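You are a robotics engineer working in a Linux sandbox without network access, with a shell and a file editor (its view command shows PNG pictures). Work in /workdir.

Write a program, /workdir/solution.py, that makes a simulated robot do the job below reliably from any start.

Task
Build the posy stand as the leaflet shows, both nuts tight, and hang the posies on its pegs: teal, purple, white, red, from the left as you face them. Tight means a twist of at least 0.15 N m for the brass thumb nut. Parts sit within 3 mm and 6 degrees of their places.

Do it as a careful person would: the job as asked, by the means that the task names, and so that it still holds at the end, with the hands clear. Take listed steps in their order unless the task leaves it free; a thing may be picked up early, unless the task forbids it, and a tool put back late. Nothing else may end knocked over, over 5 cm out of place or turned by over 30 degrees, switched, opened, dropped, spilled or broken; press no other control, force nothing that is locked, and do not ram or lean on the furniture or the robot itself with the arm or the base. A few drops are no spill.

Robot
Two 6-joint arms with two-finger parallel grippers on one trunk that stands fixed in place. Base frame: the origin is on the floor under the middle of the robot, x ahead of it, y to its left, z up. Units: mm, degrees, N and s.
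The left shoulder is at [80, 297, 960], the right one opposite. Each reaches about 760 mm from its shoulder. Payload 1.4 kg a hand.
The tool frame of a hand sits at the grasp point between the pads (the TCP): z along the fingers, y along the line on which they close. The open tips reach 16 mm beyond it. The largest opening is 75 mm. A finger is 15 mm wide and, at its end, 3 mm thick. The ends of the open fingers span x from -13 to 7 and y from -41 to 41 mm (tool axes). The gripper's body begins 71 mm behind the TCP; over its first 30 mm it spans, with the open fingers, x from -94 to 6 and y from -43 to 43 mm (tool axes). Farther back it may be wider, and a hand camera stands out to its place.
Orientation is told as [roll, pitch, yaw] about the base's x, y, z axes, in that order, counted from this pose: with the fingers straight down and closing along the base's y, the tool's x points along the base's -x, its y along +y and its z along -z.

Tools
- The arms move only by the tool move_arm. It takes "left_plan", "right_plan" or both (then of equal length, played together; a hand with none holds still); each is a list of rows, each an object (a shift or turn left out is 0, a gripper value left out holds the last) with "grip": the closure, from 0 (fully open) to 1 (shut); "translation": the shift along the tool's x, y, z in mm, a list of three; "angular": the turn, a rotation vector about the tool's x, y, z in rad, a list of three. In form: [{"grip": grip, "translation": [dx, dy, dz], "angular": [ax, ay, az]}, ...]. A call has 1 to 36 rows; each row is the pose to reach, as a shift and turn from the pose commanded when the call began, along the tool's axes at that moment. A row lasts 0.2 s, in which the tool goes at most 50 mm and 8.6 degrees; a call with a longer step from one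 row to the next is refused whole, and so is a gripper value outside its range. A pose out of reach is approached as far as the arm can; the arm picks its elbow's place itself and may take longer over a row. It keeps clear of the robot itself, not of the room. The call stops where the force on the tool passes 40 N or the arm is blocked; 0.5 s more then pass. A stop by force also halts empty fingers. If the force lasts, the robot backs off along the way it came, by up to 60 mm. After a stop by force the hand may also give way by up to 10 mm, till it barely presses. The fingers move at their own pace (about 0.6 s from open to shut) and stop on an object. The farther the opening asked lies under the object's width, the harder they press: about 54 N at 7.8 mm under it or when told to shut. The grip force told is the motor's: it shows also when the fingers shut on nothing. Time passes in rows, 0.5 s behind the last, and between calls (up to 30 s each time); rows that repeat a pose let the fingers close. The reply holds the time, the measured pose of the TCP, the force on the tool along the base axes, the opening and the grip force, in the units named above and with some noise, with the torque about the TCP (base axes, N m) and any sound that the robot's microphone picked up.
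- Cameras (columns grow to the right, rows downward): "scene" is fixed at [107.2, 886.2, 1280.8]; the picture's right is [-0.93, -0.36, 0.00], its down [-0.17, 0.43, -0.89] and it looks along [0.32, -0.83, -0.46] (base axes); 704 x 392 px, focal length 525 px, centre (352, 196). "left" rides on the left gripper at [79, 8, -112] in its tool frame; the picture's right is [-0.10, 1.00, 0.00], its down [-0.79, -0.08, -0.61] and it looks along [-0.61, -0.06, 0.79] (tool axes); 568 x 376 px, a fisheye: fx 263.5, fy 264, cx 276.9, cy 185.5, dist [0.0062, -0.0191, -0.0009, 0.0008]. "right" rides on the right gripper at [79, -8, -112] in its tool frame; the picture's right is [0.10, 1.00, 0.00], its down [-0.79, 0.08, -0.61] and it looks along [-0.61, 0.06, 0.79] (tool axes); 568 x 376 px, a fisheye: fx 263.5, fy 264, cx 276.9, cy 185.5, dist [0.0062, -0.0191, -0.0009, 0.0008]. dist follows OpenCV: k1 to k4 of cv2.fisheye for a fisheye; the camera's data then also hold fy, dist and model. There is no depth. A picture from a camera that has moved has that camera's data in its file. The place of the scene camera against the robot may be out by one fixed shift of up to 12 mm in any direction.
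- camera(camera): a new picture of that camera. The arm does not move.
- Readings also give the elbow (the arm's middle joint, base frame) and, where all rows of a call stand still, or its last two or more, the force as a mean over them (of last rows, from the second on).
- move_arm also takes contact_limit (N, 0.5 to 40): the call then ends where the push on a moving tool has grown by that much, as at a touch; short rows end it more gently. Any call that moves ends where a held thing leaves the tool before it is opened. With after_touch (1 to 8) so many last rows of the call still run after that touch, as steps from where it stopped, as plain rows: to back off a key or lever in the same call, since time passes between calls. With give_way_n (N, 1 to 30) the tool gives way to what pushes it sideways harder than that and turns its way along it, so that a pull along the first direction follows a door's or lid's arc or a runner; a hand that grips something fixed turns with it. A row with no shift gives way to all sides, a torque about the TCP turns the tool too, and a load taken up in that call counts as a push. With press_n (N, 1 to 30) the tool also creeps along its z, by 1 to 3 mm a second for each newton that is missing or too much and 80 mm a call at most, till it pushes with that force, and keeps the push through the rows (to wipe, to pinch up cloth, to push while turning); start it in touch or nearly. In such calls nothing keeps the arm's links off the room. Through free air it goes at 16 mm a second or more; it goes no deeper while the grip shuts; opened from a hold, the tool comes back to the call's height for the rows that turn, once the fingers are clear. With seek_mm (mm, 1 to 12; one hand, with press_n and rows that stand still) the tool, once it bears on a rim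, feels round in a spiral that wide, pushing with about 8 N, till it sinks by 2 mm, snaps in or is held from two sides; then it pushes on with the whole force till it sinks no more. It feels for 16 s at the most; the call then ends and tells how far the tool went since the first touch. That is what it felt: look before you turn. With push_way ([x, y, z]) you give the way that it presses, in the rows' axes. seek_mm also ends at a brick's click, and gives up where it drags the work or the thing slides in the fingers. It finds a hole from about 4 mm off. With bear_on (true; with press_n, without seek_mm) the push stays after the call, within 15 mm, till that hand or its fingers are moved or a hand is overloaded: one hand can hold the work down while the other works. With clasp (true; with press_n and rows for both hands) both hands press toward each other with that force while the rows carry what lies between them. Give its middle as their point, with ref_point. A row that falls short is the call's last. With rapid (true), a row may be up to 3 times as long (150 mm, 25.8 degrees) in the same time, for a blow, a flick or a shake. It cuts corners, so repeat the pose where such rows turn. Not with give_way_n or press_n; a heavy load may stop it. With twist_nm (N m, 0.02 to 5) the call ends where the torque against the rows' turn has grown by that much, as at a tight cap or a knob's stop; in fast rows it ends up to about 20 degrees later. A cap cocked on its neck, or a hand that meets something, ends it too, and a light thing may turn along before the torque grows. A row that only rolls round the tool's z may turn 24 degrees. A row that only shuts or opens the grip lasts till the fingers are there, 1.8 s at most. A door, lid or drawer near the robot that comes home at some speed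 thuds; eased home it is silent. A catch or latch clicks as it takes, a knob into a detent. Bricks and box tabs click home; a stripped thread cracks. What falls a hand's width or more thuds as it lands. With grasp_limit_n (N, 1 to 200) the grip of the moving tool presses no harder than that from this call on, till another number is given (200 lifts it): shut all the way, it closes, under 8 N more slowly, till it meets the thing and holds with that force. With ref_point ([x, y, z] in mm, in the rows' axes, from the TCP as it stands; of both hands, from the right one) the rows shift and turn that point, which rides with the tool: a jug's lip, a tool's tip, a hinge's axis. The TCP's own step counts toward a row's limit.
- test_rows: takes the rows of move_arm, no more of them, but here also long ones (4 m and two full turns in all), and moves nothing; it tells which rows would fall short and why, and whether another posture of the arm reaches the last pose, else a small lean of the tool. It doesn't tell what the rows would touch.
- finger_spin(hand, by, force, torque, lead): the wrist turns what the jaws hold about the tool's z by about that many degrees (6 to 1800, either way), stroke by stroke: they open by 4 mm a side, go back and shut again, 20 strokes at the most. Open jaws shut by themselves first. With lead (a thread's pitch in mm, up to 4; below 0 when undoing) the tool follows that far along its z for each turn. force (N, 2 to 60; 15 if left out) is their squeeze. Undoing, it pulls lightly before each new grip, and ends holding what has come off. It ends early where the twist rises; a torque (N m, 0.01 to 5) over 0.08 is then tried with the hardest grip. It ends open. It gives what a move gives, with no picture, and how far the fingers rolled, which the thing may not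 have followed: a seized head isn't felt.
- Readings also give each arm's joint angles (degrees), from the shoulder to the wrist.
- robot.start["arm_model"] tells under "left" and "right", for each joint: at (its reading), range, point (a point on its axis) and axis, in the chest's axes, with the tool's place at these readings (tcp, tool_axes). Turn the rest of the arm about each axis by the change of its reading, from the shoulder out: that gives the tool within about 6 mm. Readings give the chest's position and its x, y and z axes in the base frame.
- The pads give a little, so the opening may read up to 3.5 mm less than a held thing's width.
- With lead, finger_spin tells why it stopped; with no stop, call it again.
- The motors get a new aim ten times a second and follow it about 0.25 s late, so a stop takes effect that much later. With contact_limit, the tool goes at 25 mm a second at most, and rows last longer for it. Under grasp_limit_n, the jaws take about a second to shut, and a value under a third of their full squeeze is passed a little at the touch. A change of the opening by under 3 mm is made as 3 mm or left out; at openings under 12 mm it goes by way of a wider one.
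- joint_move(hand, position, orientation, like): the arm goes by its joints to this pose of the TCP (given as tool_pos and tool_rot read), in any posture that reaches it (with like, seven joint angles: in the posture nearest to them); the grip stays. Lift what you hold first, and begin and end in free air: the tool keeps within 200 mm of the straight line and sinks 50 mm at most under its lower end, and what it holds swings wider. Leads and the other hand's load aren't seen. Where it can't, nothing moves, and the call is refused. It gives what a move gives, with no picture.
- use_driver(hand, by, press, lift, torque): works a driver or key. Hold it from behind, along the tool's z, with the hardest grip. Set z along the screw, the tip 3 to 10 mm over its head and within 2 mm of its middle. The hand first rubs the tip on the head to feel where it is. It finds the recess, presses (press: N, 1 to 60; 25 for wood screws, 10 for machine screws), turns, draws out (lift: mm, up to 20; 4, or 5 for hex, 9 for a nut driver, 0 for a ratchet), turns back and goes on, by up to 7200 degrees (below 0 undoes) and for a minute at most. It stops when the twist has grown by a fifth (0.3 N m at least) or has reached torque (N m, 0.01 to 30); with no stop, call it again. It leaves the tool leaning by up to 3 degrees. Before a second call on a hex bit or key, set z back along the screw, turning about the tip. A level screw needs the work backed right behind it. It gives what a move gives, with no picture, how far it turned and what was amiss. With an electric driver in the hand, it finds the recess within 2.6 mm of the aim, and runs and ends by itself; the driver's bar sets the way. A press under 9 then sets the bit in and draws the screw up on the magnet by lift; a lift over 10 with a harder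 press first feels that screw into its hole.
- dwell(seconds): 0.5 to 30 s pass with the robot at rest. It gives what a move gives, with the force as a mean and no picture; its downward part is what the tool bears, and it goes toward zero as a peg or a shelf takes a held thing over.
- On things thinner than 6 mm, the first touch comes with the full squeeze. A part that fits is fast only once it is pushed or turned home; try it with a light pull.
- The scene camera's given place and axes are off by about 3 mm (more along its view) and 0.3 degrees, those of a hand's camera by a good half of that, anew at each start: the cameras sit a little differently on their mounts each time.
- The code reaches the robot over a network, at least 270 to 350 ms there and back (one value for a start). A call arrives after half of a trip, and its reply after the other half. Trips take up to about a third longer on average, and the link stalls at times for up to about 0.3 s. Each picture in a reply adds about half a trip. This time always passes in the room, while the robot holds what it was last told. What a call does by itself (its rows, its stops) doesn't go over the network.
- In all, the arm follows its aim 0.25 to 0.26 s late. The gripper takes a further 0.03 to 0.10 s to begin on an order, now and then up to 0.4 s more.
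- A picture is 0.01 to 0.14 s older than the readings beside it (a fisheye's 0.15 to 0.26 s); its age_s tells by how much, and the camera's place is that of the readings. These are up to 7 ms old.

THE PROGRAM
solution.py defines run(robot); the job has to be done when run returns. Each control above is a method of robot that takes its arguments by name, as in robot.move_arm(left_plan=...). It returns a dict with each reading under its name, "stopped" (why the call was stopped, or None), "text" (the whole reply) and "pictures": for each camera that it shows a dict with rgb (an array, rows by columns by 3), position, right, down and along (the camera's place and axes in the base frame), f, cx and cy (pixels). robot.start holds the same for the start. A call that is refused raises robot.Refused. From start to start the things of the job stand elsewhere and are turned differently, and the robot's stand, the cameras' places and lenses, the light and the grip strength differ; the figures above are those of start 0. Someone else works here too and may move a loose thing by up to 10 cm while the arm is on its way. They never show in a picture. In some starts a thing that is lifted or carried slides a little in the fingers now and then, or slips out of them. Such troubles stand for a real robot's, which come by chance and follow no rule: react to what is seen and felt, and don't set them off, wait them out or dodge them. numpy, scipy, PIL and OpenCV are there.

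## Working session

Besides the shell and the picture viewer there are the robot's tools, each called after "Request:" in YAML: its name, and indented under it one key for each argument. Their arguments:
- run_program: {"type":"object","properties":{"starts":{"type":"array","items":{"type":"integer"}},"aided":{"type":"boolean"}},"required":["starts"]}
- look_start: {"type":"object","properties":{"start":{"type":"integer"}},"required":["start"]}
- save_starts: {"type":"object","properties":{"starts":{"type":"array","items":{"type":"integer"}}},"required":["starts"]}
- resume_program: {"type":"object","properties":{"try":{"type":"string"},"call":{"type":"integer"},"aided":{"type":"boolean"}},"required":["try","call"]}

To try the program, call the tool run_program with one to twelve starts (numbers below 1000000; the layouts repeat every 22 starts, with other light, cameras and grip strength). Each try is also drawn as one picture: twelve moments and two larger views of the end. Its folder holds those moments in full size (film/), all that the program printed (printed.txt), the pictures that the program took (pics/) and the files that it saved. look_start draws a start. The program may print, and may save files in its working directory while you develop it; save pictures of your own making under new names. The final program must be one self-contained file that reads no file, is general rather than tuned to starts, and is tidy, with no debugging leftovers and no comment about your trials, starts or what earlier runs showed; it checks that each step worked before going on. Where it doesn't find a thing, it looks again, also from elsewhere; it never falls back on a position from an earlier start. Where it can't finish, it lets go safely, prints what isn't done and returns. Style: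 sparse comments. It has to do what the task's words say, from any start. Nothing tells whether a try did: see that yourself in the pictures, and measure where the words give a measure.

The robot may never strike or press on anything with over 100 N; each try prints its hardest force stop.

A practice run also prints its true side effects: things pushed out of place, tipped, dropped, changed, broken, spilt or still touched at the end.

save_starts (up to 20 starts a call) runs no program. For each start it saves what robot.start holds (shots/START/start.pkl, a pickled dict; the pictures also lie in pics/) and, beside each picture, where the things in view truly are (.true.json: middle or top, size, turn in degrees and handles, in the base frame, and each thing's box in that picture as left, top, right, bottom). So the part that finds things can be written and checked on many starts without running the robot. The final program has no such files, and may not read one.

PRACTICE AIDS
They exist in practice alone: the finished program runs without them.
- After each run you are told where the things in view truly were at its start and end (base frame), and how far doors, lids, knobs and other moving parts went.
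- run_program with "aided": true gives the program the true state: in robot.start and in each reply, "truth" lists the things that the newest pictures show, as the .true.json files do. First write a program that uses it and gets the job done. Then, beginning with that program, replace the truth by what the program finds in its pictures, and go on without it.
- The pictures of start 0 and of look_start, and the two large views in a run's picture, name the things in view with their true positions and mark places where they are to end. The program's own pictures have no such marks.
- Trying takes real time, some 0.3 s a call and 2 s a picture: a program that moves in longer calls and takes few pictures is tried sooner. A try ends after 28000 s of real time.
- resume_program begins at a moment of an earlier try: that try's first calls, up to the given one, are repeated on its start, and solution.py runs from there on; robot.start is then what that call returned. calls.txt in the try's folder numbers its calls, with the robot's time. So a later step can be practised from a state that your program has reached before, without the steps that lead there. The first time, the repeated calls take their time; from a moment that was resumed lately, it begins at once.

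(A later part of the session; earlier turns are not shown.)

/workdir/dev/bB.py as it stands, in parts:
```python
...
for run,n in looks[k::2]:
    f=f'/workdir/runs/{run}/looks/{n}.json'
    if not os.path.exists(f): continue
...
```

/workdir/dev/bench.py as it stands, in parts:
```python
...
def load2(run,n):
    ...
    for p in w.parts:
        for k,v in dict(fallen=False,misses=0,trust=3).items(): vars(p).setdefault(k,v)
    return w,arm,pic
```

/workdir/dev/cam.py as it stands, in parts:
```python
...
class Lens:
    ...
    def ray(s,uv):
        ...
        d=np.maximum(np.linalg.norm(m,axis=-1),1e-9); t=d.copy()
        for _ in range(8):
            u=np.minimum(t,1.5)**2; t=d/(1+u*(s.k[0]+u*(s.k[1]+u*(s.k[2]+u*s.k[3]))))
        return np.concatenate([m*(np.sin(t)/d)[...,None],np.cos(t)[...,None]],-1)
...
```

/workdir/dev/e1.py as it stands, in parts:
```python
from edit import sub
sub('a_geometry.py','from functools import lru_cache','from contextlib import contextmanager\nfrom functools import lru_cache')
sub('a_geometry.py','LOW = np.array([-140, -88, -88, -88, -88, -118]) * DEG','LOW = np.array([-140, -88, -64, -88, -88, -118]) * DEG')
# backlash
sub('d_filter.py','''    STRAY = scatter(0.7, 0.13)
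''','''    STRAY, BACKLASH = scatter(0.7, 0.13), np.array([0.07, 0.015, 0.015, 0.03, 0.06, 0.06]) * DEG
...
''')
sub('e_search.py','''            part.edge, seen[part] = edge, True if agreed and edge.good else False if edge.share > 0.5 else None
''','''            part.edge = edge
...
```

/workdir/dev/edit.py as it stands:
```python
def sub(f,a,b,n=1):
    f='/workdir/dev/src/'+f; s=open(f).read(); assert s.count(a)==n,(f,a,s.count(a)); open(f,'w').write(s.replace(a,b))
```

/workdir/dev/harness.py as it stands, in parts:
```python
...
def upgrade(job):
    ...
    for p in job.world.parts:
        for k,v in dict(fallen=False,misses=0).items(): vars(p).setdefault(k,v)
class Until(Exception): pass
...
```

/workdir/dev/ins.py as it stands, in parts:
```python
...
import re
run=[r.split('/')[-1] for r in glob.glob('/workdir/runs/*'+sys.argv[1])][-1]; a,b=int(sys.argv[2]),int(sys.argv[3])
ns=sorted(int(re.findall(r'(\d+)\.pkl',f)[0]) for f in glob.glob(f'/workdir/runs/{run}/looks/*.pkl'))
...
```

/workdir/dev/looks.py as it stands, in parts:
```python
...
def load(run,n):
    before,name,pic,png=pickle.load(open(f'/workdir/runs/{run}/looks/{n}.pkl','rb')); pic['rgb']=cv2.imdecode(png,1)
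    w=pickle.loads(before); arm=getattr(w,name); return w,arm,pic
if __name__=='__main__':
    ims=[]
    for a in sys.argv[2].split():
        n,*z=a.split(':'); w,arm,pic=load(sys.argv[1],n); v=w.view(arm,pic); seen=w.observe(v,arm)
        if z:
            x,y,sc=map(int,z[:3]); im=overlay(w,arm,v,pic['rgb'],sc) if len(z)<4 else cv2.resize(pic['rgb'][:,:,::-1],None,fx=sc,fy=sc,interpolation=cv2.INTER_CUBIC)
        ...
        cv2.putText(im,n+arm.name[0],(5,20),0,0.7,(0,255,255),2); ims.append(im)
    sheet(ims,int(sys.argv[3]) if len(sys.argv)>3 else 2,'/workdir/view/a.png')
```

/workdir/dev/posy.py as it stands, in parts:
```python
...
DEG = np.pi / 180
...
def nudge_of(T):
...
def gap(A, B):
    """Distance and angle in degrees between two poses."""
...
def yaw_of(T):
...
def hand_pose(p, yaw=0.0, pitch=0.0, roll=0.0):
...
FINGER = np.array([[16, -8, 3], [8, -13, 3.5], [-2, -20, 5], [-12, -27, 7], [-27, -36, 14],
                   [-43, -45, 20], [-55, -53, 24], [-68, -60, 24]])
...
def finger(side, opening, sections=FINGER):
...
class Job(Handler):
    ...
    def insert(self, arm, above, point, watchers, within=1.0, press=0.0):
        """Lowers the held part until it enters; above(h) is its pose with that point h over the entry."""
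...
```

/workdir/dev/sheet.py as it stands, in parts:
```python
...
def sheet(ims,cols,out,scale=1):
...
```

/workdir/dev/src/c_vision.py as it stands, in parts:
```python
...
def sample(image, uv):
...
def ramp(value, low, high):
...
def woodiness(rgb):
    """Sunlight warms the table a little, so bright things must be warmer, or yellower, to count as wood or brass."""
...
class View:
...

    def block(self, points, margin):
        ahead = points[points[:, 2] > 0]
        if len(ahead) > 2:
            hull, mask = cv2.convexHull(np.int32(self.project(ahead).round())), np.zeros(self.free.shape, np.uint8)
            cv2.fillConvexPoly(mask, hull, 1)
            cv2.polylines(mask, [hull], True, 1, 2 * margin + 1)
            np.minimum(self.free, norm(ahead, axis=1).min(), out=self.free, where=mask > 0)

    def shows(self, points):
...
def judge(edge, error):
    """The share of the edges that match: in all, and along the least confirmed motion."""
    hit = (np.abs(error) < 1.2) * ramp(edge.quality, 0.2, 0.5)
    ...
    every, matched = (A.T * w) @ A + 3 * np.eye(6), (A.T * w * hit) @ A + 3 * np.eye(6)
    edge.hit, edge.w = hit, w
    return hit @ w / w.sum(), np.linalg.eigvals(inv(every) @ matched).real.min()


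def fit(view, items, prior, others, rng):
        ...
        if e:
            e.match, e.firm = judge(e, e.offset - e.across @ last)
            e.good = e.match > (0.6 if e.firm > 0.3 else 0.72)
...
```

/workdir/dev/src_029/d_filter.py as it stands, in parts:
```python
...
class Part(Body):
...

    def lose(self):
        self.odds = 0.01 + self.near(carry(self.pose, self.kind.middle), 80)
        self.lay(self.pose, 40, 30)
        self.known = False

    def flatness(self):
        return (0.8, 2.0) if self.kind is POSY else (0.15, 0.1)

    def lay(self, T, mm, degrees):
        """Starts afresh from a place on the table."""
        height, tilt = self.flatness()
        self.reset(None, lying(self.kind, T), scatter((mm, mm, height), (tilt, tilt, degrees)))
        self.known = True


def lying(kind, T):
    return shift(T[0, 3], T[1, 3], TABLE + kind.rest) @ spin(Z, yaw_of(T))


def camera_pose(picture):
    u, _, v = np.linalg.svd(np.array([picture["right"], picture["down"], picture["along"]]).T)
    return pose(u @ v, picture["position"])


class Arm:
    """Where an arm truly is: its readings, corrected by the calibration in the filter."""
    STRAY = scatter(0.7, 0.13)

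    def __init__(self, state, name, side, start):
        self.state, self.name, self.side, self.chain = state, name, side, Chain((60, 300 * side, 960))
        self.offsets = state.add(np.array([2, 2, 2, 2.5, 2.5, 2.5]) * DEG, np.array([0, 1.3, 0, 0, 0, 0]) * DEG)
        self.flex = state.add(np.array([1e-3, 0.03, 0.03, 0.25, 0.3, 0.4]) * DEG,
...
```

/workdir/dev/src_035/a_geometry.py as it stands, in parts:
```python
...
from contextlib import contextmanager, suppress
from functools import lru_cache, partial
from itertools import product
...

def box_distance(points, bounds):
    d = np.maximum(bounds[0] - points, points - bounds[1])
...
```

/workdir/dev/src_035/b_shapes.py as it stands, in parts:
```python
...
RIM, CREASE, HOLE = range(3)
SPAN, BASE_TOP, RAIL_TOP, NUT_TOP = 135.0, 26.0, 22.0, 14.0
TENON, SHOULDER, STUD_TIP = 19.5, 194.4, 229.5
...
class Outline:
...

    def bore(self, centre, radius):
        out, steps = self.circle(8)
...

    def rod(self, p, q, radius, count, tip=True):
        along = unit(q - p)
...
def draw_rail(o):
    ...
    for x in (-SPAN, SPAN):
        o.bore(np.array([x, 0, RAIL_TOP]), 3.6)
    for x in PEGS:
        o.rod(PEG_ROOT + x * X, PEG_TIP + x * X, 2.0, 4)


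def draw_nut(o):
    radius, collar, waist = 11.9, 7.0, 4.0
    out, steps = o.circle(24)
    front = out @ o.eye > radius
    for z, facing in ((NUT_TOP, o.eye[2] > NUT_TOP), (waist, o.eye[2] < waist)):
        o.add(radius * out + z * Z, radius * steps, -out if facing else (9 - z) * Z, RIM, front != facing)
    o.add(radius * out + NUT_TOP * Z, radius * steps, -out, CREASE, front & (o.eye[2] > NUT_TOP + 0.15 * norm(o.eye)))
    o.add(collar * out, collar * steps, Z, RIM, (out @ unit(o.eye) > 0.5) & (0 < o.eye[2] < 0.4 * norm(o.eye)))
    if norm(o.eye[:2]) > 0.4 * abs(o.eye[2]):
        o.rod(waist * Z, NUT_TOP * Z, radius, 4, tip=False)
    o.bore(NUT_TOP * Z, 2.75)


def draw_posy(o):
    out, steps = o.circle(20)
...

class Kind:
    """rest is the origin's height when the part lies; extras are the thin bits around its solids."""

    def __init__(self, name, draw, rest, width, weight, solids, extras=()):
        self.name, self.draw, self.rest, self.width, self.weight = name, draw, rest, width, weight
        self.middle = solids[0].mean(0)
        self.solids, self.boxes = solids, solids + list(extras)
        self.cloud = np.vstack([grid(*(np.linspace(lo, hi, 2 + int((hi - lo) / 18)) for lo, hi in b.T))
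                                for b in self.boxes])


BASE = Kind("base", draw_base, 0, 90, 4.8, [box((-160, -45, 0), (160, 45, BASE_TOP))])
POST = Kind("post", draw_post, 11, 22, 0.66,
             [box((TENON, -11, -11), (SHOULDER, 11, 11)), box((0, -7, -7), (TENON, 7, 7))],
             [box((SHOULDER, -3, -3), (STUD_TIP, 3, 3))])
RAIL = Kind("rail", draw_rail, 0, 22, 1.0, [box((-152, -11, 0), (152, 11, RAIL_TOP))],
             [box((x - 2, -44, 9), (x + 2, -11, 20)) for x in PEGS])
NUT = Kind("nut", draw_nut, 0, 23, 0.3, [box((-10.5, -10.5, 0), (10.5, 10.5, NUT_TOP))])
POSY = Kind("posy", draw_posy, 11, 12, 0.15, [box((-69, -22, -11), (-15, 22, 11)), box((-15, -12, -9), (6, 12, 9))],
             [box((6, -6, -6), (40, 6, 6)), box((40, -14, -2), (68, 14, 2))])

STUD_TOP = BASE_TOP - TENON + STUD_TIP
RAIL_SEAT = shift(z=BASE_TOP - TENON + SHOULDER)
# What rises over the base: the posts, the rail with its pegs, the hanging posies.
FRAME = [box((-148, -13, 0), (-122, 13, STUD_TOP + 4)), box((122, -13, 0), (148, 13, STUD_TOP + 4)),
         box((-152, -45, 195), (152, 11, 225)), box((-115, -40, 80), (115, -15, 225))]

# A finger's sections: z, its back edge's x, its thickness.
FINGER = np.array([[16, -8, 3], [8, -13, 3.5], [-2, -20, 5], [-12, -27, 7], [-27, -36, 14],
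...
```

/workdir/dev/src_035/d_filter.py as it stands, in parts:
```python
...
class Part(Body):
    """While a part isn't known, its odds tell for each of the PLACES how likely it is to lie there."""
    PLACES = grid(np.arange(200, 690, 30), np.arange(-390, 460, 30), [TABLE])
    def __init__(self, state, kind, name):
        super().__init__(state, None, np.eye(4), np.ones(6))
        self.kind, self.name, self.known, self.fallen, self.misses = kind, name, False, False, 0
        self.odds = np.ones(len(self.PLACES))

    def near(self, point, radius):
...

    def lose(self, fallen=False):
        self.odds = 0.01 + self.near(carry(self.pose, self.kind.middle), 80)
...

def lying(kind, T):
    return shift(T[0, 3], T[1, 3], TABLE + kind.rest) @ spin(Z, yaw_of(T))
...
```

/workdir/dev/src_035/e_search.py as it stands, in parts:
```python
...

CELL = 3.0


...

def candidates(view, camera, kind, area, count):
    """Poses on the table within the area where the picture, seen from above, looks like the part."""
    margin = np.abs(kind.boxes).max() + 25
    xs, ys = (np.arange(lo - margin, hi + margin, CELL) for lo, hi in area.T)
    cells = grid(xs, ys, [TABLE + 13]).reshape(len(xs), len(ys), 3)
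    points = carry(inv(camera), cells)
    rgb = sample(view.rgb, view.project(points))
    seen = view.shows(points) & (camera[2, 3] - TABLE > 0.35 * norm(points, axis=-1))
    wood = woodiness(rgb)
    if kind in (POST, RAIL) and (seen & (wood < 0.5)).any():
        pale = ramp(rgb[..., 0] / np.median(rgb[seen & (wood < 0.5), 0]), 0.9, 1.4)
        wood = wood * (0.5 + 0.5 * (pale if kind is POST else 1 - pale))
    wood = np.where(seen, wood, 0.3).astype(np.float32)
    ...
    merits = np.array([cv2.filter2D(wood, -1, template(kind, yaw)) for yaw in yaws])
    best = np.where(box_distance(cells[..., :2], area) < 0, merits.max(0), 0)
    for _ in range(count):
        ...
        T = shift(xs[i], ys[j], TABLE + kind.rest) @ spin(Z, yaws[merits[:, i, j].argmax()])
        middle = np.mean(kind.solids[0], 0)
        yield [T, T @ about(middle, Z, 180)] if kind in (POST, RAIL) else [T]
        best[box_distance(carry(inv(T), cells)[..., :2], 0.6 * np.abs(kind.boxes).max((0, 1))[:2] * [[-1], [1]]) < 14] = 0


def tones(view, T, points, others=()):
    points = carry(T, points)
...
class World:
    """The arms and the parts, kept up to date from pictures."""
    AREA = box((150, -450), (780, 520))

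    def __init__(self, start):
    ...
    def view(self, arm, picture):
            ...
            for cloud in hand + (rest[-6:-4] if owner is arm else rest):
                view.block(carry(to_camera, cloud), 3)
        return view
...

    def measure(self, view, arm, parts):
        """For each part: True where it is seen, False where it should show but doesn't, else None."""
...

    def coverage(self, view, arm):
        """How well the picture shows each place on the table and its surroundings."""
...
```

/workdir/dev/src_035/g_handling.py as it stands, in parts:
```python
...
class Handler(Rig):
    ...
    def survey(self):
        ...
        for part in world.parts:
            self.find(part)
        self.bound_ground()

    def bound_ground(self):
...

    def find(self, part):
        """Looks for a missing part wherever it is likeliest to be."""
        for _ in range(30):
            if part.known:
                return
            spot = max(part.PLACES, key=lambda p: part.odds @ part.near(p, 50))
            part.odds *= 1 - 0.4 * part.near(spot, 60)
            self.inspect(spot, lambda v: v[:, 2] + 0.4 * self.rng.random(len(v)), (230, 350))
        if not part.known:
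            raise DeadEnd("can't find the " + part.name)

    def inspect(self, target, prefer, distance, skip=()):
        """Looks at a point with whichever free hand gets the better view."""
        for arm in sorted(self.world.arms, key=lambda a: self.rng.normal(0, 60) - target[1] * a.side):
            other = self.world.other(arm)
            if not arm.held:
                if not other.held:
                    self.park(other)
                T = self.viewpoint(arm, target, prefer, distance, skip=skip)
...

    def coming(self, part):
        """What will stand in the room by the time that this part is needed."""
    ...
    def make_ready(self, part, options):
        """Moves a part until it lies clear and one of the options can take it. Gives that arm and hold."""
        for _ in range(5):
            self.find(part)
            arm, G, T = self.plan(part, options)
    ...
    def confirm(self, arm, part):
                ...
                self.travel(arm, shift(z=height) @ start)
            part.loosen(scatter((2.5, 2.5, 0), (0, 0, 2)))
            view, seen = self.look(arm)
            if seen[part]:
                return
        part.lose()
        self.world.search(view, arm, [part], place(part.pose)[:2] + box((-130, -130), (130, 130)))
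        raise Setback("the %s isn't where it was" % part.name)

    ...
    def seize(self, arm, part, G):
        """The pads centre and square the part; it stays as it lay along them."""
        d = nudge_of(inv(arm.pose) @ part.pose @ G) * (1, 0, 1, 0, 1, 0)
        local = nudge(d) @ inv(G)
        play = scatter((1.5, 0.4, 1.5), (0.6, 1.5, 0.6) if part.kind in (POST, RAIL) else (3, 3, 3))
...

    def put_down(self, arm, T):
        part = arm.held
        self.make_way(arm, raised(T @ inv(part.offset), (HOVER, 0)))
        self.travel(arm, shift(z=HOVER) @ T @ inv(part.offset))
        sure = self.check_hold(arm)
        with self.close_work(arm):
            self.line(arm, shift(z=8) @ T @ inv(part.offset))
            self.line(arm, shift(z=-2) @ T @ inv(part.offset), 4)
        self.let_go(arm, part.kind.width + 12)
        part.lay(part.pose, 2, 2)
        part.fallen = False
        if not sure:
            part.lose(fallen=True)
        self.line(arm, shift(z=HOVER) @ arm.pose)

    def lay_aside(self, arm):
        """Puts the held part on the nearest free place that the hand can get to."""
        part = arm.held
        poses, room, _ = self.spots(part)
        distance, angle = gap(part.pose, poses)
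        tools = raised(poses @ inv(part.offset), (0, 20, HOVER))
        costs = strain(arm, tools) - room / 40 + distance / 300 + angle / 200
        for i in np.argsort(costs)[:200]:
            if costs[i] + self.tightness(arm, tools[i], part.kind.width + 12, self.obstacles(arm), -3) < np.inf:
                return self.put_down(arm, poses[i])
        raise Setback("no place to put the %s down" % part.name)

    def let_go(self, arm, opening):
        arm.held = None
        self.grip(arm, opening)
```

```bash
cd /workdir/dev; cp -r src src_036; cat > /tmp/ed1.py <<'E'
import sys; sys.path.insert(0,'/workdir/dev')
from edit import sub
f='b_shapes.py'
s=open('/workdir/dev/src/'+f).read()
a=s.index('def draw_nut(o):'); b=s.index('def draw_posy(o):')
s=s[:a]+'''def draw_nut(o):
    """A disc with a collar below it."""
    o.blocks += [box((-x, -y, WAIST), (x, y, NUT_TOP)) for x, y in ((11, 4.5), (8.4, 8.4), (4.5, 11))]
    o.blocks.append(box((-5, -5, 0), (5, 5, WAIST)))
    o.drum(11.9, WAIST, NUT_TOP, 24)
    o.drum(7.0, 0, WAIST, 16, NUT.solids[0] + [[0, 0, WAIST], [0, 0, 0]])
    o.bore(NUT_TOP * Z, 2.75)
    o.bore(0 * Z, 2.75, -1)


'''+s[b:]
a=s.index('    def bore(self'); b=s.index('    def rod(self')
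s=s[:a]+'''    def bore(self, centre, radius, way=1):
        out, steps = self.circle(8)
        self.add(centre + radius * out, radius * steps, -out, HOLE, way * unit(self.eye - centre)[2] > 0.3)

    def drum(self, radius, low, high, count, backdrop=None):
        out, steps = self.circle(count)
        front = out @ self.eye > radius
        for z, way in ((high, 1), (low, -1))[backdrop is not None:]:
            points, facing = radius * out + z * Z, way * unit(self.eye - z * Z)[2]
            crease = front & (facing > 0)
            if backdrop is not None:
                crease |= crosses(points, 2 * points - self.eye, backdrop)
            for sort, seen in ((RIM, ~crease & (front != (facing > 0))), (CREASE, crease & (facing > 0.15))):
                self.add(points, radius * steps, -out if facing > 0 else -way * Z, sort, seen)
        if norm(self.eye[:2]) > (0.4 if backdrop is None else 2) * abs(self.eye[2]):
            self.rod(low * Z, high * Z, radius, int(high - low) // 3 + 1, tip=False)

'''+s[b:]
s=s.replace("SPAN, BASE_TOP, RAIL_TOP, NUT_TOP = 135.0, 26.0, 22.0, 14.0","SPAN, BASE_TOP, RAIL_TOP, NUT_TOP, WAIST = 135.0, 26.0, 22.0, 14.0, 4.0")
s=s.replace('''        o.bore(np.array([x, 0, RAIL_TOP]), 3.6)
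''','''        o.bore(np.array([x, 0, RAIL_TOP]), 3.6)
        o.bore(x * X, 3.6, -1)
''')
a=s.index('class Kind:'); b=s.index('STUD_TOP =')
s=s[:a]+'''class Kind:
    """rest is the origin's height when the part lies; extras are the thin bits around its solids.

    The core is a box within its wood, twine or brass, whose hue lies in the given range.
    """

    def __init__(self, name, draw, rest, width, weight, hues, core, solids, extras=()):
        self.name, self.draw, self.rest, self.width, self.weight = name, draw, rest, width, weight
        self.hues, self.core, self.centre = hues, grid(*np.linspace(*core, 4).T), core.mean(0)
        self.middle, self.solids, self.boxes = solids[0].mean(0), solids, solids + list(extras)
        self.cloud = np.vstack([lattice(b) for b in self.boxes])
        self.length = np.ptp(self.cloud[:, 0])


BASE = Kind("base", draw_base, 0, 90, 4.8, (0.5, 0.8), box((-110, -20, 6), (110, 20, 20)),
            [box((-160, -45, 0), (160, 45, BASE_TOP))])
POST = Kind("post", draw_post, 11, 22, 0.66, (0.2, 0.57), box((30, -5, -5), (184, 5, 5)),
            [box((TENON, -11, -11), (SHOULDER, 11, 11)), box((0, -7, -7), (TENON, 7, 7))],
            [box((SHOULDER, -3, -3), (STUD_TIP, 3, 3))])
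RAIL = Kind("rail", draw_rail, 0, 22, 1.0, (0.5, 0.8), box((-120, -5, 6), (120, 5, 16)),
            [box((-152, -11, 0), (152, 11, RAIL_TOP))], [box((x - 2, -44, 9), (x + 2, -11, 20)) for x in PEGS])
NUT = Kind("nut", draw_nut, 0, 23, 0.3, (-1, 0.41), box((-6, -6, 6), (6, 6, 12)),
           [box((-10.5, -10.5, 0), (10.5, 10.5, NUT_TOP))])
POSY = Kind("posy", draw_posy, 11, 12, 0.15, (0.35, 0.65), box((12, -2, -2), (36, 2, 2)),
            [box((-69, -22, -11), (-15, 22, 11)), box((-15, -12, -9), (6, 12, 9))],
            [box((6, -6, -6), (40, 6, 6)), box((40, -14, -2), (68, 14, 2))])

'''+s[b:]
open('/workdir/dev/src/'+f,'w').write(s)
sub('a_geometry.py','''def box_distance(points''','''def lattice(bounds):
    return grid(*(np.linspace(lo, hi, 2 + int((hi - lo) / 18)) for lo, hi in bounds.T))


def box_distance(points''')

f='c_vision.py'
sub(f,'''    def block(self, points, margin):
        ahead = points[points[:, 2] > 0]
        if len(ahead) > 2:
            hull, mask = cv2.convexHull(np.int32(self.project(ahead).round())), np.zeros(self.free.shape, np.uint8)
            cv2.fillConvexPoly(mask, hull, 1)
            cv2.polylines(mask, [hull], True, 1, 2 * margin + 1)
            np.minimum(self.free, norm(ahead, axis=1).min(), out=self.free, where=mask > 0)
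''','''    def cover(self, points, margin):
        ahead, mask = points[points[:, 2] > 0], np.zeros(self.free.shape, np.uint8)
        if len(ahead) > 2:
            hull = cv2.convexHull(np.int32(self.project(ahead).round()))
            cv2.fillConvexPoly(mask, hull, 1)
            cv2.polylines(mask, [hull], True, 1, 2 * margin + 1)
        return mask > 0

    def block(self, points):
        np.minimum(self.free, norm(points, axis=1).min(), out=self.free, where=self.cover(points, 3))

    def without(self, things):
        """A copy in which these things aren't wood any more; on the base, what is paler than it is."""
        view, red = copy(self), self.rgb[..., 0]
        view.wood = self.wood.copy()
        for kind, T in things:
            for mask in (self.cover(carry(T, lattice(b)), 1) for b in kind.boxes):
                if mask.any():
                    view.wood[mask] = ramp(red[mask] / np.median(red[mask] + 1), 1.25, 1.6) if kind is BASE else 0.3
        return view
''')
sub('a_geometry.py','from functools import','from copy import copy\nfrom functools import')
sub(f,'''    """The share of the edges that match: in all, and along the least confirmed motion."""''','''    """The share of the edges that match: in all, for the least confirmed motion, and on the weakest stretch."""''')
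sub(f,'''    edge.hit, edge.w = hit, w
    return hit @ w / w.sum(), np.linalg.eigvals(inv(every) @ matched).real.min()
''','''    stretch = np.int32(edge.local[:, 0] / 30 + 6.5)
    return (hit @ w / w.sum(), np.linalg.eigvals(inv(every) @ matched).real.min(),
            np.min((np.bincount(stretch, w * hit) + 1) / (np.bincount(stretch, w) + 1)))
''')
sub(f,"e.match, e.firm = judge(","e.match, e.firm, e.weakest = judge(")

f='d_filter.py'
sub(f,'''    """While a part isn't known, its odds tell for each of the PLACES how likely it is to lie there."""''',
'''    """A part is known once a look has shown it, and sure once a second look agrees.

    Until then its odds tell for each of the PLACES how likely it is to lie there.
    One that has gone astray may lie on any side, or on something else.
    """''')
a_='''        self.kind, self.name, self.known, self.fallen, self.misses = kind, name, False, False, 0
        self.odds = np.ones(len(self.PLACES))
'''
sub(f,a_,'''        self.kind, self.name, self.known, self.sure, self.astray = kind, name, False, False, False
        self.odds, self.misses, self.searches, self.seen_from = np.ones(len(self.PLACES)), 0, 0, None
''')
s=open('/workdir/dev/src/'+f).read()
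a=s.index('    def lose(self'); b=s.index('def lying(')
s=s[:a]+'''    def lose(self):
        if self.sure:
            self.odds = 0.01 + self.near(carry(self.pose, self.kind.middle), 80)
            self.astray, self.misses, self.searches = self.kind is not BASE, 0, 0
        self.lay(self.pose, 40, 30)
        self.known = self.sure = False

    def lay(self, T, mm, degrees):
        """Starts afresh from a place on the table."""
        height, tilt = (0.8, 2.0) if self.kind is POSY else (0.15, 0.1)
        self.reset(None, lying(self.kind, T), scatter((mm, mm, height), (tilt, tilt, degrees)))
        self.known = True

    def take_up(self, T):
        if self.astray:
            self.reset(None, T, scatter(15, 10))
            self.known = True
        else:
            self.lay(T, 40, 15)


def upset(kind, T):
    return kind in (RAIL, NUT) and T[2, 2] < 0.75


def level(kind, T):
    """Maps motions about the part's centre, along the axes in which T is given, to its own frame."""
    return twists(pose(T[:3, :3].T, kind.centre))


'''+s[b:]
open('/workdir/dev/src/'+f,'w').write(s)

f='e_search.py'
s=open('/workdir/dev/src/'+f).read()
s=s.replace('''def candidates(view, camera, kind, area, count):
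    """Poses on the table within the area where the picture, seen from above, looks like the part."""
    margin = np.abs(kind.boxes).max() + 25
    xs, ys = (np.arange(lo - margin, hi + margin, CELL) for lo, hi in area.T)
''','''def candidates(view, camera, kind, count=8):
    """Poses on the table at which the picture, seen from above, looks like the part."""
    margin = np.abs(kind.boxes).max() + 25
    xs, ys = (np.arange(lo - margin, hi + margin, CELL) for lo, hi in AREA.T)
''')
s=s.replace("CELL = 3.0\n","CELL, AREA = 3.0, box((150, -450), (780, 520))\n")
s=s.replace('''    rgb = sample(view.rgb, view.project(points))
    seen = view.shows(points) & (camera[2, 3] - TABLE > 0.35 * norm(points, axis=-1))
    wood = woodiness(rgb)
    if kind in (POST, RAIL) and (seen & (wood < 0.5)).any():
        pale = ramp(rgb[..., 0] / np.median(rgb[seen & (wood < 0.5), 0]), 0.9, 1.4)
''','''    red, wood = np.moveaxis(sample(np.dstack([view.rgb[..., 0], view.wood]), view.project(points)), -1, 0)
    seen = view.shows(points) & (camera[2, 3] - TABLE > 0.35 * norm(points, axis=-1))
    if kind in (POST, RAIL) and (seen & (wood < 0.2)).any():
        pale = ramp(red / np.median(red[seen & (wood < 0.2)] + 1), 0.9, 1.4)
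''')
s=s.replace("box_distance(cells[..., :2], area)","box_distance(cells[..., :2], AREA)")
s=s.replace('''        middle = np.mean(kind.solids[0], 0)
        yield [T, T @ about(middle, Z, 180)] if kind in (POST, RAIL) else [T]
''','''        yield T
''')
s=s.replace('''def tones(view''','''def rests(kind, astray):
    """The ways in which a part may lie, in the frame of its usual one."""
    turns = spin(Z, (0, 180) if kind in (POST, RAIL) else [0])
    if astray and kind is RAIL:
        turns = np.vstack([turns @ spin(X, roll) for roll in (0, -90, 180)])
    if astray and kind is NUT:
        turns = np.vstack([spin(X, (0, 180)), shift(z=4) @ spin(Z, range(0, 360, 45)) @ spin(X, 90)])
    return pose(p=kind.middle) @ turns @ pose(p=-kind.middle)


def alike(kind, A, B):
    """Whether two poses show the part lying the same way."""
    axes = {NUT: [2], RAIL: [0, 2]}.get(kind, [0])
    return np.all((A[:3, axes] * B[:3, axes]).sum(0) > 0.85)


def merit(view, kind, edge):
    """How surely a fit shows this kind of part: it must be near, and match all along and in hue."""
    if not edge or edge.weight.sum() < 18:
        return 0.0
    r, g, b = np.median(sample(view.rgb, view.project(carry(edge.pose, kind.core)[None]))[0], 0)
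    hue, far = (r - g) / max(r - b, 1), norm(carry(edge.pose, kind.centre)) - 450 - kind.length
    return (min(edge.match, edge.weakest + 0.3, edge.firm + 0.35, edge.share)
            - 2 * abs(hue - np.clip(hue, *kind.hues)) - max(far, 0) / 500)


def tones(view''')
s=s.replace('''    AREA = box((150, -450), (780, 520))
''','')
s=s.replace("view.block(carry(to_camera, cloud), 3)","view.block(carry(to_camera, cloud))")
a=s.index('    def measure(self'); b=s.index('    def coverage(self')
s=s[:a]+'''    def measure(self, view, arm, parts, strict=False):
        """For each part: True where it is seen, False where it should show but doesn't, else None."""
        poses, prior = self.state.doubt(arm.camera, parts)
        edges = fit(view, [(p.kind, T) for p, T in zip(parts, poses)], prior, self.around(arm, parts), self.rng)
        shown = {p: e for p, e in zip(parts, edges) if e and e.weight.sum() > 8}
        agreed = sum(e.weight.sum() * (e.match - 0.65) for e in shown.values()) > 0
        seen = dict.fromkeys(parts)
        for part, edge in shown.items():
            part.edge = edge
            good = merit(view, part.kind, edge) > 0.78 if strict else agreed and edge.good
            seen[part] = True if good else False if edge.share > 0.5 else None
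            if good:
                self.accept(arm, part, edge)
        return seen

    def recognise(self, view, camera, kind, T, astray, around):
        """Fits each way in which the part may lie at T. Gives the best fit, its merit and its lead over the others."""
        ray = place(camera) - carry(T, kind.centre)
        ray, starts = ray / ray[2], T @ rests(kind, astray)
        spread = np.diag(scatter((6, 6, 8), (2, 2, 4)))
        if astray:
            spread = np.c_[np.diag(scatter((5, 5, 4), (10, 10, 12) if kind.length < 200 else (4, 4, 4))), np.r_[8 * ray, 0, 0, 0]]
            if self.base.known and box_distance(carry(inv(self.base.pose), carry(T, kind.centre) + BASE_TOP * ray)[:2],
                                                BASE.solids[0][:, :2]) < kind.length / 3:
                starts = np.vstack([pose(p=height * ray) @ starts for height in (0, BASE_TOP / 2, BASE_TOP)])
        roots = [level(kind, start) @ spread for start in starts]
        fits = [fit(view, [(kind, inv(camera) @ start)], root @ root.T, around, self.rng)[0] for start, root in zip(starts, roots)]
        best = max(fits, key=partial(merit, view, kind))
        rivals = [e.match for e in fits if best and e and not alike(kind, e.pose, best.pose)]
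        return best, merit(view, kind, best), best and best.match - max(rivals, default=0)

    def search(self, view, arm, parts):
        """Looks for these parts of one kind, and takes up or makes sure of those that it finds."""
        kind, wanted, camera = parts[0].kind, list(parts), arm.camera.pose
        astray, bar = any(p.astray for p in parts), 0.78 - min(0.1, 0.004 * max(p.searches for p in parts))
        view = view.without([(k, U) for k, U in self.around(arm, parts) if k.length >= kind.length])
        for T in candidates(view, camera, kind):
            around = [(k, U) for k, U in self.around(arm, wanted) if not (astray and k is BASE)]
            best, worth, lead = self.recognise(view, camera, kind, T, astray, around)
            side = worth > bar and (label_side(view, best.pose, around) if kind is BASE else 1)
            if side < 0:
                best, = fit(view, [(kind, best.pose @ spin(Z, 180))], np.diag(scatter(0.6, 0.3) ** 2), around, self.rng)
            if not side or not best:
                continue
            T, colour = camera @ best.pose, kind is POSY and posy_colour(view, best.pose)
            centre = carry(T, kind.centre)
            there = [p for p in self.parts if p.kind is kind and p.known and norm(carry(p.pose, kind.centre) - centre) < 18]
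            for part in there or [p for p in wanted if not p.known]:
                if part in wanted and (kind is not POSY or colour == part.name):
                    if not there or not alike(kind, T, part.pose):
                        part.take_up(T)
                        part.seen_from = place(camera)
                        self.accept(arm, part, best)
                    part.sure = lead > 0.04 and unit(part.seen_from - centre) @ unit(place(camera) - centre) < 0.975
                    wanted.remove(part)
                    break
            if not wanted:
                return

    def observe(self, view, arm):
        """Updates all known parts and looks for the others. Gives the outcome for each."""
        known = [p for p in self.parts if p.known and (self.base.known or not p.rides_on(self.base))]
        seen = self.measure(view, arm, known) if known else {}
        for part in [p for p in known if seen[p] is False]:
            seen.update(self.measure(view, arm, [part], not any(seen.values())))
            if seen[part] is False and not part.sure:
                part.lose()
                del seen[part]
        if any(seen.values()) or False not in seen.values():
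            for kind in (RAIL, BASE, POST, POSY, NUT):
                missing = [p for p in self.parts if p.kind is kind and not p.sure]
                if missing:
                    self.search(view, arm, missing)
            for part in [p for p in self.parts if not p.known]:
                part.odds *= 1 - 0.8 * self.coverage(view, arm)
        return seen

'''+s[b:]
open('/workdir/dev/src/'+f,'w').write(s)
E
python3 /tmp/ed1.py; grep -n "fallen\|AREA\|flatness" src/*.py
```

```text
src/e_search.py:5:CELL, AREA = 3.0, box((150, -450), (780, 520))
src/e_search.py:26:    xs, ys = (np.arange(lo - margin, hi + margin, CELL) for lo, hi in AREA.T)
src/e_search.py:38:    best = np.where(box_distance(cells[..., :2], AREA) < 0, merits.max(0), 0)
src/f_motion.py:137:                    part.lose(fallen=True)
src/g_handling.py:230:                part.lose(fallen=True)
src/g_handling.py:265:        part.fallen = False
src/g_handling.py:267:            part.lose(fallen=True)
src/h_job.py:116:                part.lose(fallen=True)
```

```bash
cd /workdir/dev; cat > /tmp/ed2.py <<'E'
import sys; sys.path.insert(0,'/workdir/dev')
from edit import sub
sub('f_motion.py','part.lose(fallen=True)','part.lose()')
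sub('h_job.py','part.lose(fallen=True)','part.lose()')
f='g_handling.py'
s=open('/workdir/dev/src/'+f).read()
a=s.index('    def find(self'); b=s.index('    def inspect(self')
s=s[:a]+'''    def find(self, part):
        """Looks for a missing part wherever it is likeliest to be, and then again from another side."""
        while not part.sure:
            part.searches += 1
            if part.searches > 40:
                raise DeadEnd("can't find the " + part.name)
            if part.known and part.searches % 5:
                spot, near = carry(part.pose, part.kind.centre), 150 + part.kind.length / 3
                before = unit(part.seen_from - spot)
                self.inspect(spot, lambda v: 0.5 * self.rng.random(len(v)) - 2 * np.abs(v[:, 2] - 0.7) - 2 * ramp(v @ before, 0.85, 0.97),
                             (near, near + 100), [part])
            else:
                part.lose()
                spot = max(part.PLACES, key=lambda p: part.odds @ part.near(p, 50))
                part.odds *= 1 - 0.4 * part.near(spot, 60)
                self.inspect(spot, lambda v: v[:, 2] + 0.4 * self.rng.random(len(v)), (230, 350))

'''+s[b:]
s=s.replace('''            self.find(part)
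            arm, G, T = self.plan(part, options)
''','''            self.find(part)
            arm, G, T = self.plan_turn(part) if upset(part.kind, part.pose) else self.plan(part, options)
''').replace('''        for _ in range(5):
            self.find(part)''','''        for _ in range(8):
            self.find(part)''')
s=s.replace('''    def coming(self, part):''','''    def plan_turn(self, part):
        """Arm, hold and pose of release that tip a part from a wrong side toward upright, by up to a quarter turn."""
        kind, P, rng, count = part.kind, part.pose, self.rng, 6000
        obstacles, (spots, room, _) = self.obstacles(None, [part]), self.spots(part)
        chosen, turn = rng.integers(len(spots), size=count), rng.uniform(66 if kind is NUT else 48, 90, count)
        heading = np.arctan2(-P[0, 2], P[1, 2]) / DEG + (P[2, 2] < -0.7) * rng.uniform(0, 360, count)
        frame = pose(p=carry(P, kind.centre)) @ spin(Z, heading if kind is NUT else np.full(count, yaw_of(P)))
        hand = hand_pose((0, 0, 0), 90 * (kind is NUT) + 180 * rng.integers(2, size=count), rng.uniform(-50, 44, count))
        G = inv(P) @ frame @ hand @ shift(1, 0, -14)
        ends = spots[chosen] @ spin(X, turn) @ inv(frame) @ P
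        tips = np.vstack([finger(side, kind.width + 9, FINGER[:2]) for side in (-1, 1)])
        lowest = np.minimum(carry(ends, kind.cloud)[..., 2].min(1), carry(ends @ G, tips)[..., 2].min(1) - 2)
        ends = shift(z=TABLE - lowest) @ ends
        tools = np.concatenate([raised(T @ G, (0, 20, HOVER)) for T in (P, ends)], 1)
        costs = np.array([strain(arm, tools) - turn / 15 - room[chosen] / 20 for arm in self.world.arms])
        for a, i in zip(*np.unravel_index(np.argsort(costs, None)[:1500], costs.shape)):
            if costs[a, i] < np.inf and self.tightness(self.world.arms[a], tools[i], kind.width + 9, obstacles) < np.inf:
                return self.world.arms[a], G[i], ends[i]
        raise Setback("can't turn the %s over" % part.name)

    def coming(self, part):''')
s=s.replace('''            part.loosen(scatter((2.5, 2.5, 0), (0, 0, 2)))
            view, seen = self.look(arm)
            if seen[part]:
                return
        part.lose()
        self.world.search(view, arm, [part], place(part.pose)[:2] + box((-130, -130), (130, 130)))
''','''            part.loosen(level(part.kind, part.pose) * scatter((2.5, 2.5, 0), (0, 0, 2)))
            view, seen = self.look(arm)
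            if seen[part]:
                return
        part.lose()
        self.world.search(view, arm, [part])
''')
s=s.replace('part.lose(fallen=True)','part.lose()')
a=s.index('    def put_down(self'); b=s.index('    def let_go(self')
s=s[:a]+'''    def put_down(self, arm, T):
        part = arm.held
        self.make_way(arm, raised(T @ inv(part.offset), (HOVER, 0)))
        self.travel(arm, shift(z=HOVER) @ T @ inv(part.offset))
        seen, flat = self.check_hold(arm), T[2, 2] > 0.9999
        with self.close_work(arm):
            self.line(arm, shift(z=8) @ T @ inv(part.offset))
            self.line(arm, shift(z=-2) @ T @ inv(part.offset), 4)
        self.let_go(arm, part.kind.width + (12 if flat else 9))
        part.lay(part.pose, 2, 2)
        if not (seen and flat):
            part.lose()
        if not flat:
            self.line(arm, arm.pose @ shift(z=-25), 5)
        self.line(arm, shift(z=HOVER) @ arm.pose)

    def lay_aside(self, arm):
        """Puts the held part on the nearest free place that the hand can get to, the way up that it lay."""
        part = arm.held
        poses, room, _ = self.spots(part)
        poses = poses @ part.lay_as
        distance, angle = gap(part.pose, poses)
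        tools = raised(poses @ inv(part.offset), (0, 20, HOVER))
        costs = strain(arm, tools) - room / 40 + distance / 300 + angle / 200
        for i in np.argsort(costs)[:200]:
            if costs[i] + self.tightness(arm, tools[i], part.kind.width + 12, self.obstacles(arm), -3) < np.inf:
                return self.put_down(arm, poses[i])
        raise Setback("no place to put the %s down" % part.name)

'''+s[b:]
s=s.replace('''        d = nudge_of(inv(arm.pose) @ part.pose @ G) * (1, 0, 1, 0, 1, 0)
''','''        part.lay_as = inv(lying(part.kind, part.pose)) @ part.pose if upset(part.kind, part.pose) else np.eye(4)
        d = nudge_of(inv(arm.pose) @ part.pose @ G) * (1, 0, 1, 0, 1, 0)
''')
open('/workdir/dev/src/'+f,'w').write(s)
sub('d_filter.py','''self.odds, self.misses, self.searches, self.seen_from = np.ones(len(self.PLACES)), 0, 0, None''','''self.odds, self.misses, self.searches = np.ones(len(self.PLACES)), 0, 0
        self.seen_from, self.lay_as = None, np.eye(4)''')
E
python3 /tmp/ed2.py; python3 build.py
sed -i 's/dict(fallen=False,misses=0,trust=3)/dict(astray=False,misses=0,sure=p.known,searches=0,seen_from=None,lay_as=np.eye(4))/' bench.py
sed -i 's/dict(fallen=False,misses=0)/dict(astray=False,misses=0,sure=p.known,searches=0,seen_from=None,lay_as=np.eye(4))/' harness.py
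python3 - <<'E'
s=open('/workdir/dev/looks.py').read()
s=s.replace("w=pickle.loads(before); arm=getattr(w,name); return w,arm,pic","""w=pickle.loads(before); arm=getattr(w,name)
    for a in w.arms:
        if not hasattr(a,'backlash'): a.backlash=a.state.add(a.BACKLASH)
    for p in w.parts:
        for k,v in dict(astray=False,misses=0,sure=p.known,searches=0,seen_from=None,lay_as=np.eye(4)).items(): vars(p).setdefault(k,v)
    return w,arm,pic""")
open('/workdir/dev/looks.py','w').write(s)
E
cat > r1.py <<'E'
# r1.py RUN "n.." KIND : astray recognition of candidates
from looks import *
import time
run=[r.split('/')[-1] for r in glob.glob('/workdir/runs/*'+sys.argv[1])][-1]; kind=globals()[sys.argv[3]]; ims=[]
for n in sys.argv[2].split():
    w,arm,pic=load(run,n); v=w.view(arm,pic)
    for p in w.parts:
        if p.kind is kind and p.parent is None: p.known=p.sure=False
    w.measure(v,arm,[p for p in w.parts if p.known]); cam=arm.camera.pose
    v2=v.without([(k,U) for k,U in w.around(arm,[]) if k.length>=kind.length])
    try: print(n,'truth',[(t['centre'],t['yaw'],t['tilt']) for t in json.load(open(f'/workdir/runs/{run}/looks/{n}.json')) if kind.name in t['name']])
    except FileNotFoundError: pass
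    for T in candidates(v2,cam,kind):
        t=time.time(); e,worth,lead=w.recognise(v2,cam,kind,T,True,[a for a in w.around(arm,[]) if a[0] is not BASE])
        if worth>0.6:
            P=cam@e.pose; print('   ',carry(P,kind.middle).round(),'up',P[:3,2].round(2),'x',P[:3,0].round(2),f'worth {worth:.2f} lead {lead:.2f} dist {norm(place(e.pose)):.0f} elev {np.arcsin(unit(place(cam-P))[2])/DEG:.0f} {time.time()-t:.1f}s')
            sc=int(np.clip(130/np.ptp(e.uv,axis=0).max()*1.6,1,8)); c=e.uv.mean(0)
            im=cv2.resize(pic['rgb'][:,:,::-1],None,fx=sc,fy=sc,interpolation=cv2.INTER_CUBIC); raw=im.copy()
            for uv,o,k,s in zip(e.uv,e.offset,e.quality,e.sort): cv2.circle(im,tuple(np.int32(((uv+.5)*sc-.5)*16)),24,((0,255,0),(255,255,0),(255,0,255))[s] if abs(o)<1.2 and k>0.3 else (0,0,255),-1,cv2.LINE_AA,4)
            for x in (raw,im):
                x=np.pad(x,((140,140),(140,140),(0,0)))[int(c[1]*sc):int(c[1]*sc)+280,int(c[0]*sc):int(c[0]*sc)+280].copy(); cv2.putText(x,f'{n} {worth:.2f} {lead:.2f} up {P[2,2]:.1f}',(3,15),0,0.5,(0,255,255),1); ims.append(x)
if ims: sheet(ims[:24],6,'/workdir/view/a.png')
E
export OMP_NUM_THREADS=1 OPENBLAS_NUM_THREADS=1; ls ../runs/029_start203/looks | grep pkl | sort -n | tr '\n' ' ' | cut -c200-520; python3 r1.py 029_start203 "229 232 241 262" NUT
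```

```text
pkl 102.pkl 105.pkl 106.pkl 116.pkl 127.pkl 128.pkl 131.pkl 132.pkl 135.pkl 136.pkl 143.pkl 144.pkl 148.pkl 157.pkl 161.pkl 166.pkl 169.pkl 174.pkl 176.pkl 179.pkl 183.pkl 186.pkl 188.pkl 193.pkl 197.pkl 200.pkl 204.pkl 208.pkl 212.pkl 219.pkl 229.pkl 232.pkl 235.pkl 238.pkl 241.pkl 245.pkl 248.pkl 253.pkl 257.pkl 262.p
229 truth [([227.0, 91.0, 747.0], -163.0, 0), ([291.0, 72.0, 751.0], -15.0, 90)]
232 truth [([227.0, 91.0, 747.0], -163.0, 0), ([291.0, 72.0, 751.0], -15.0, 90)]
    [295.  78. 744.] up [ 0.26  0.97 -0.  ] x [-0.97  0.26  0.  ] worth 0.93 lead 0.18 dist 245 elev 63 0.5s
241 truth [([227.0, 91.0, 747.0], -163.0, 0), ([291.0, 72.0, 751.0], -15.0, 90)]
    [230.  92. 750.] up [-0.7   0.71 -0.01] x [-0.71 -0.7   0.02] worth 0.73 lead -0.05 dist 280 elev 53 0.5s
262 truth [([227.0, 91.0, 747.0], -163.0, 0), ([291.0, 72.0, 751.0], -15.0, 90)]
    [224.  95. 736.] up [ 0.15 -0.04  0.99] x [ 0.99  0.   -0.15] worth 1.00 lead 0.13 dist 250 elev 79 0.5s
    [291.  75. 749.] up [ 0.29  0.95 -0.09] x [-0.96  0.29  0.01] worth 0.97 lead 0.36 dist 228 elev 81 0.6s
```

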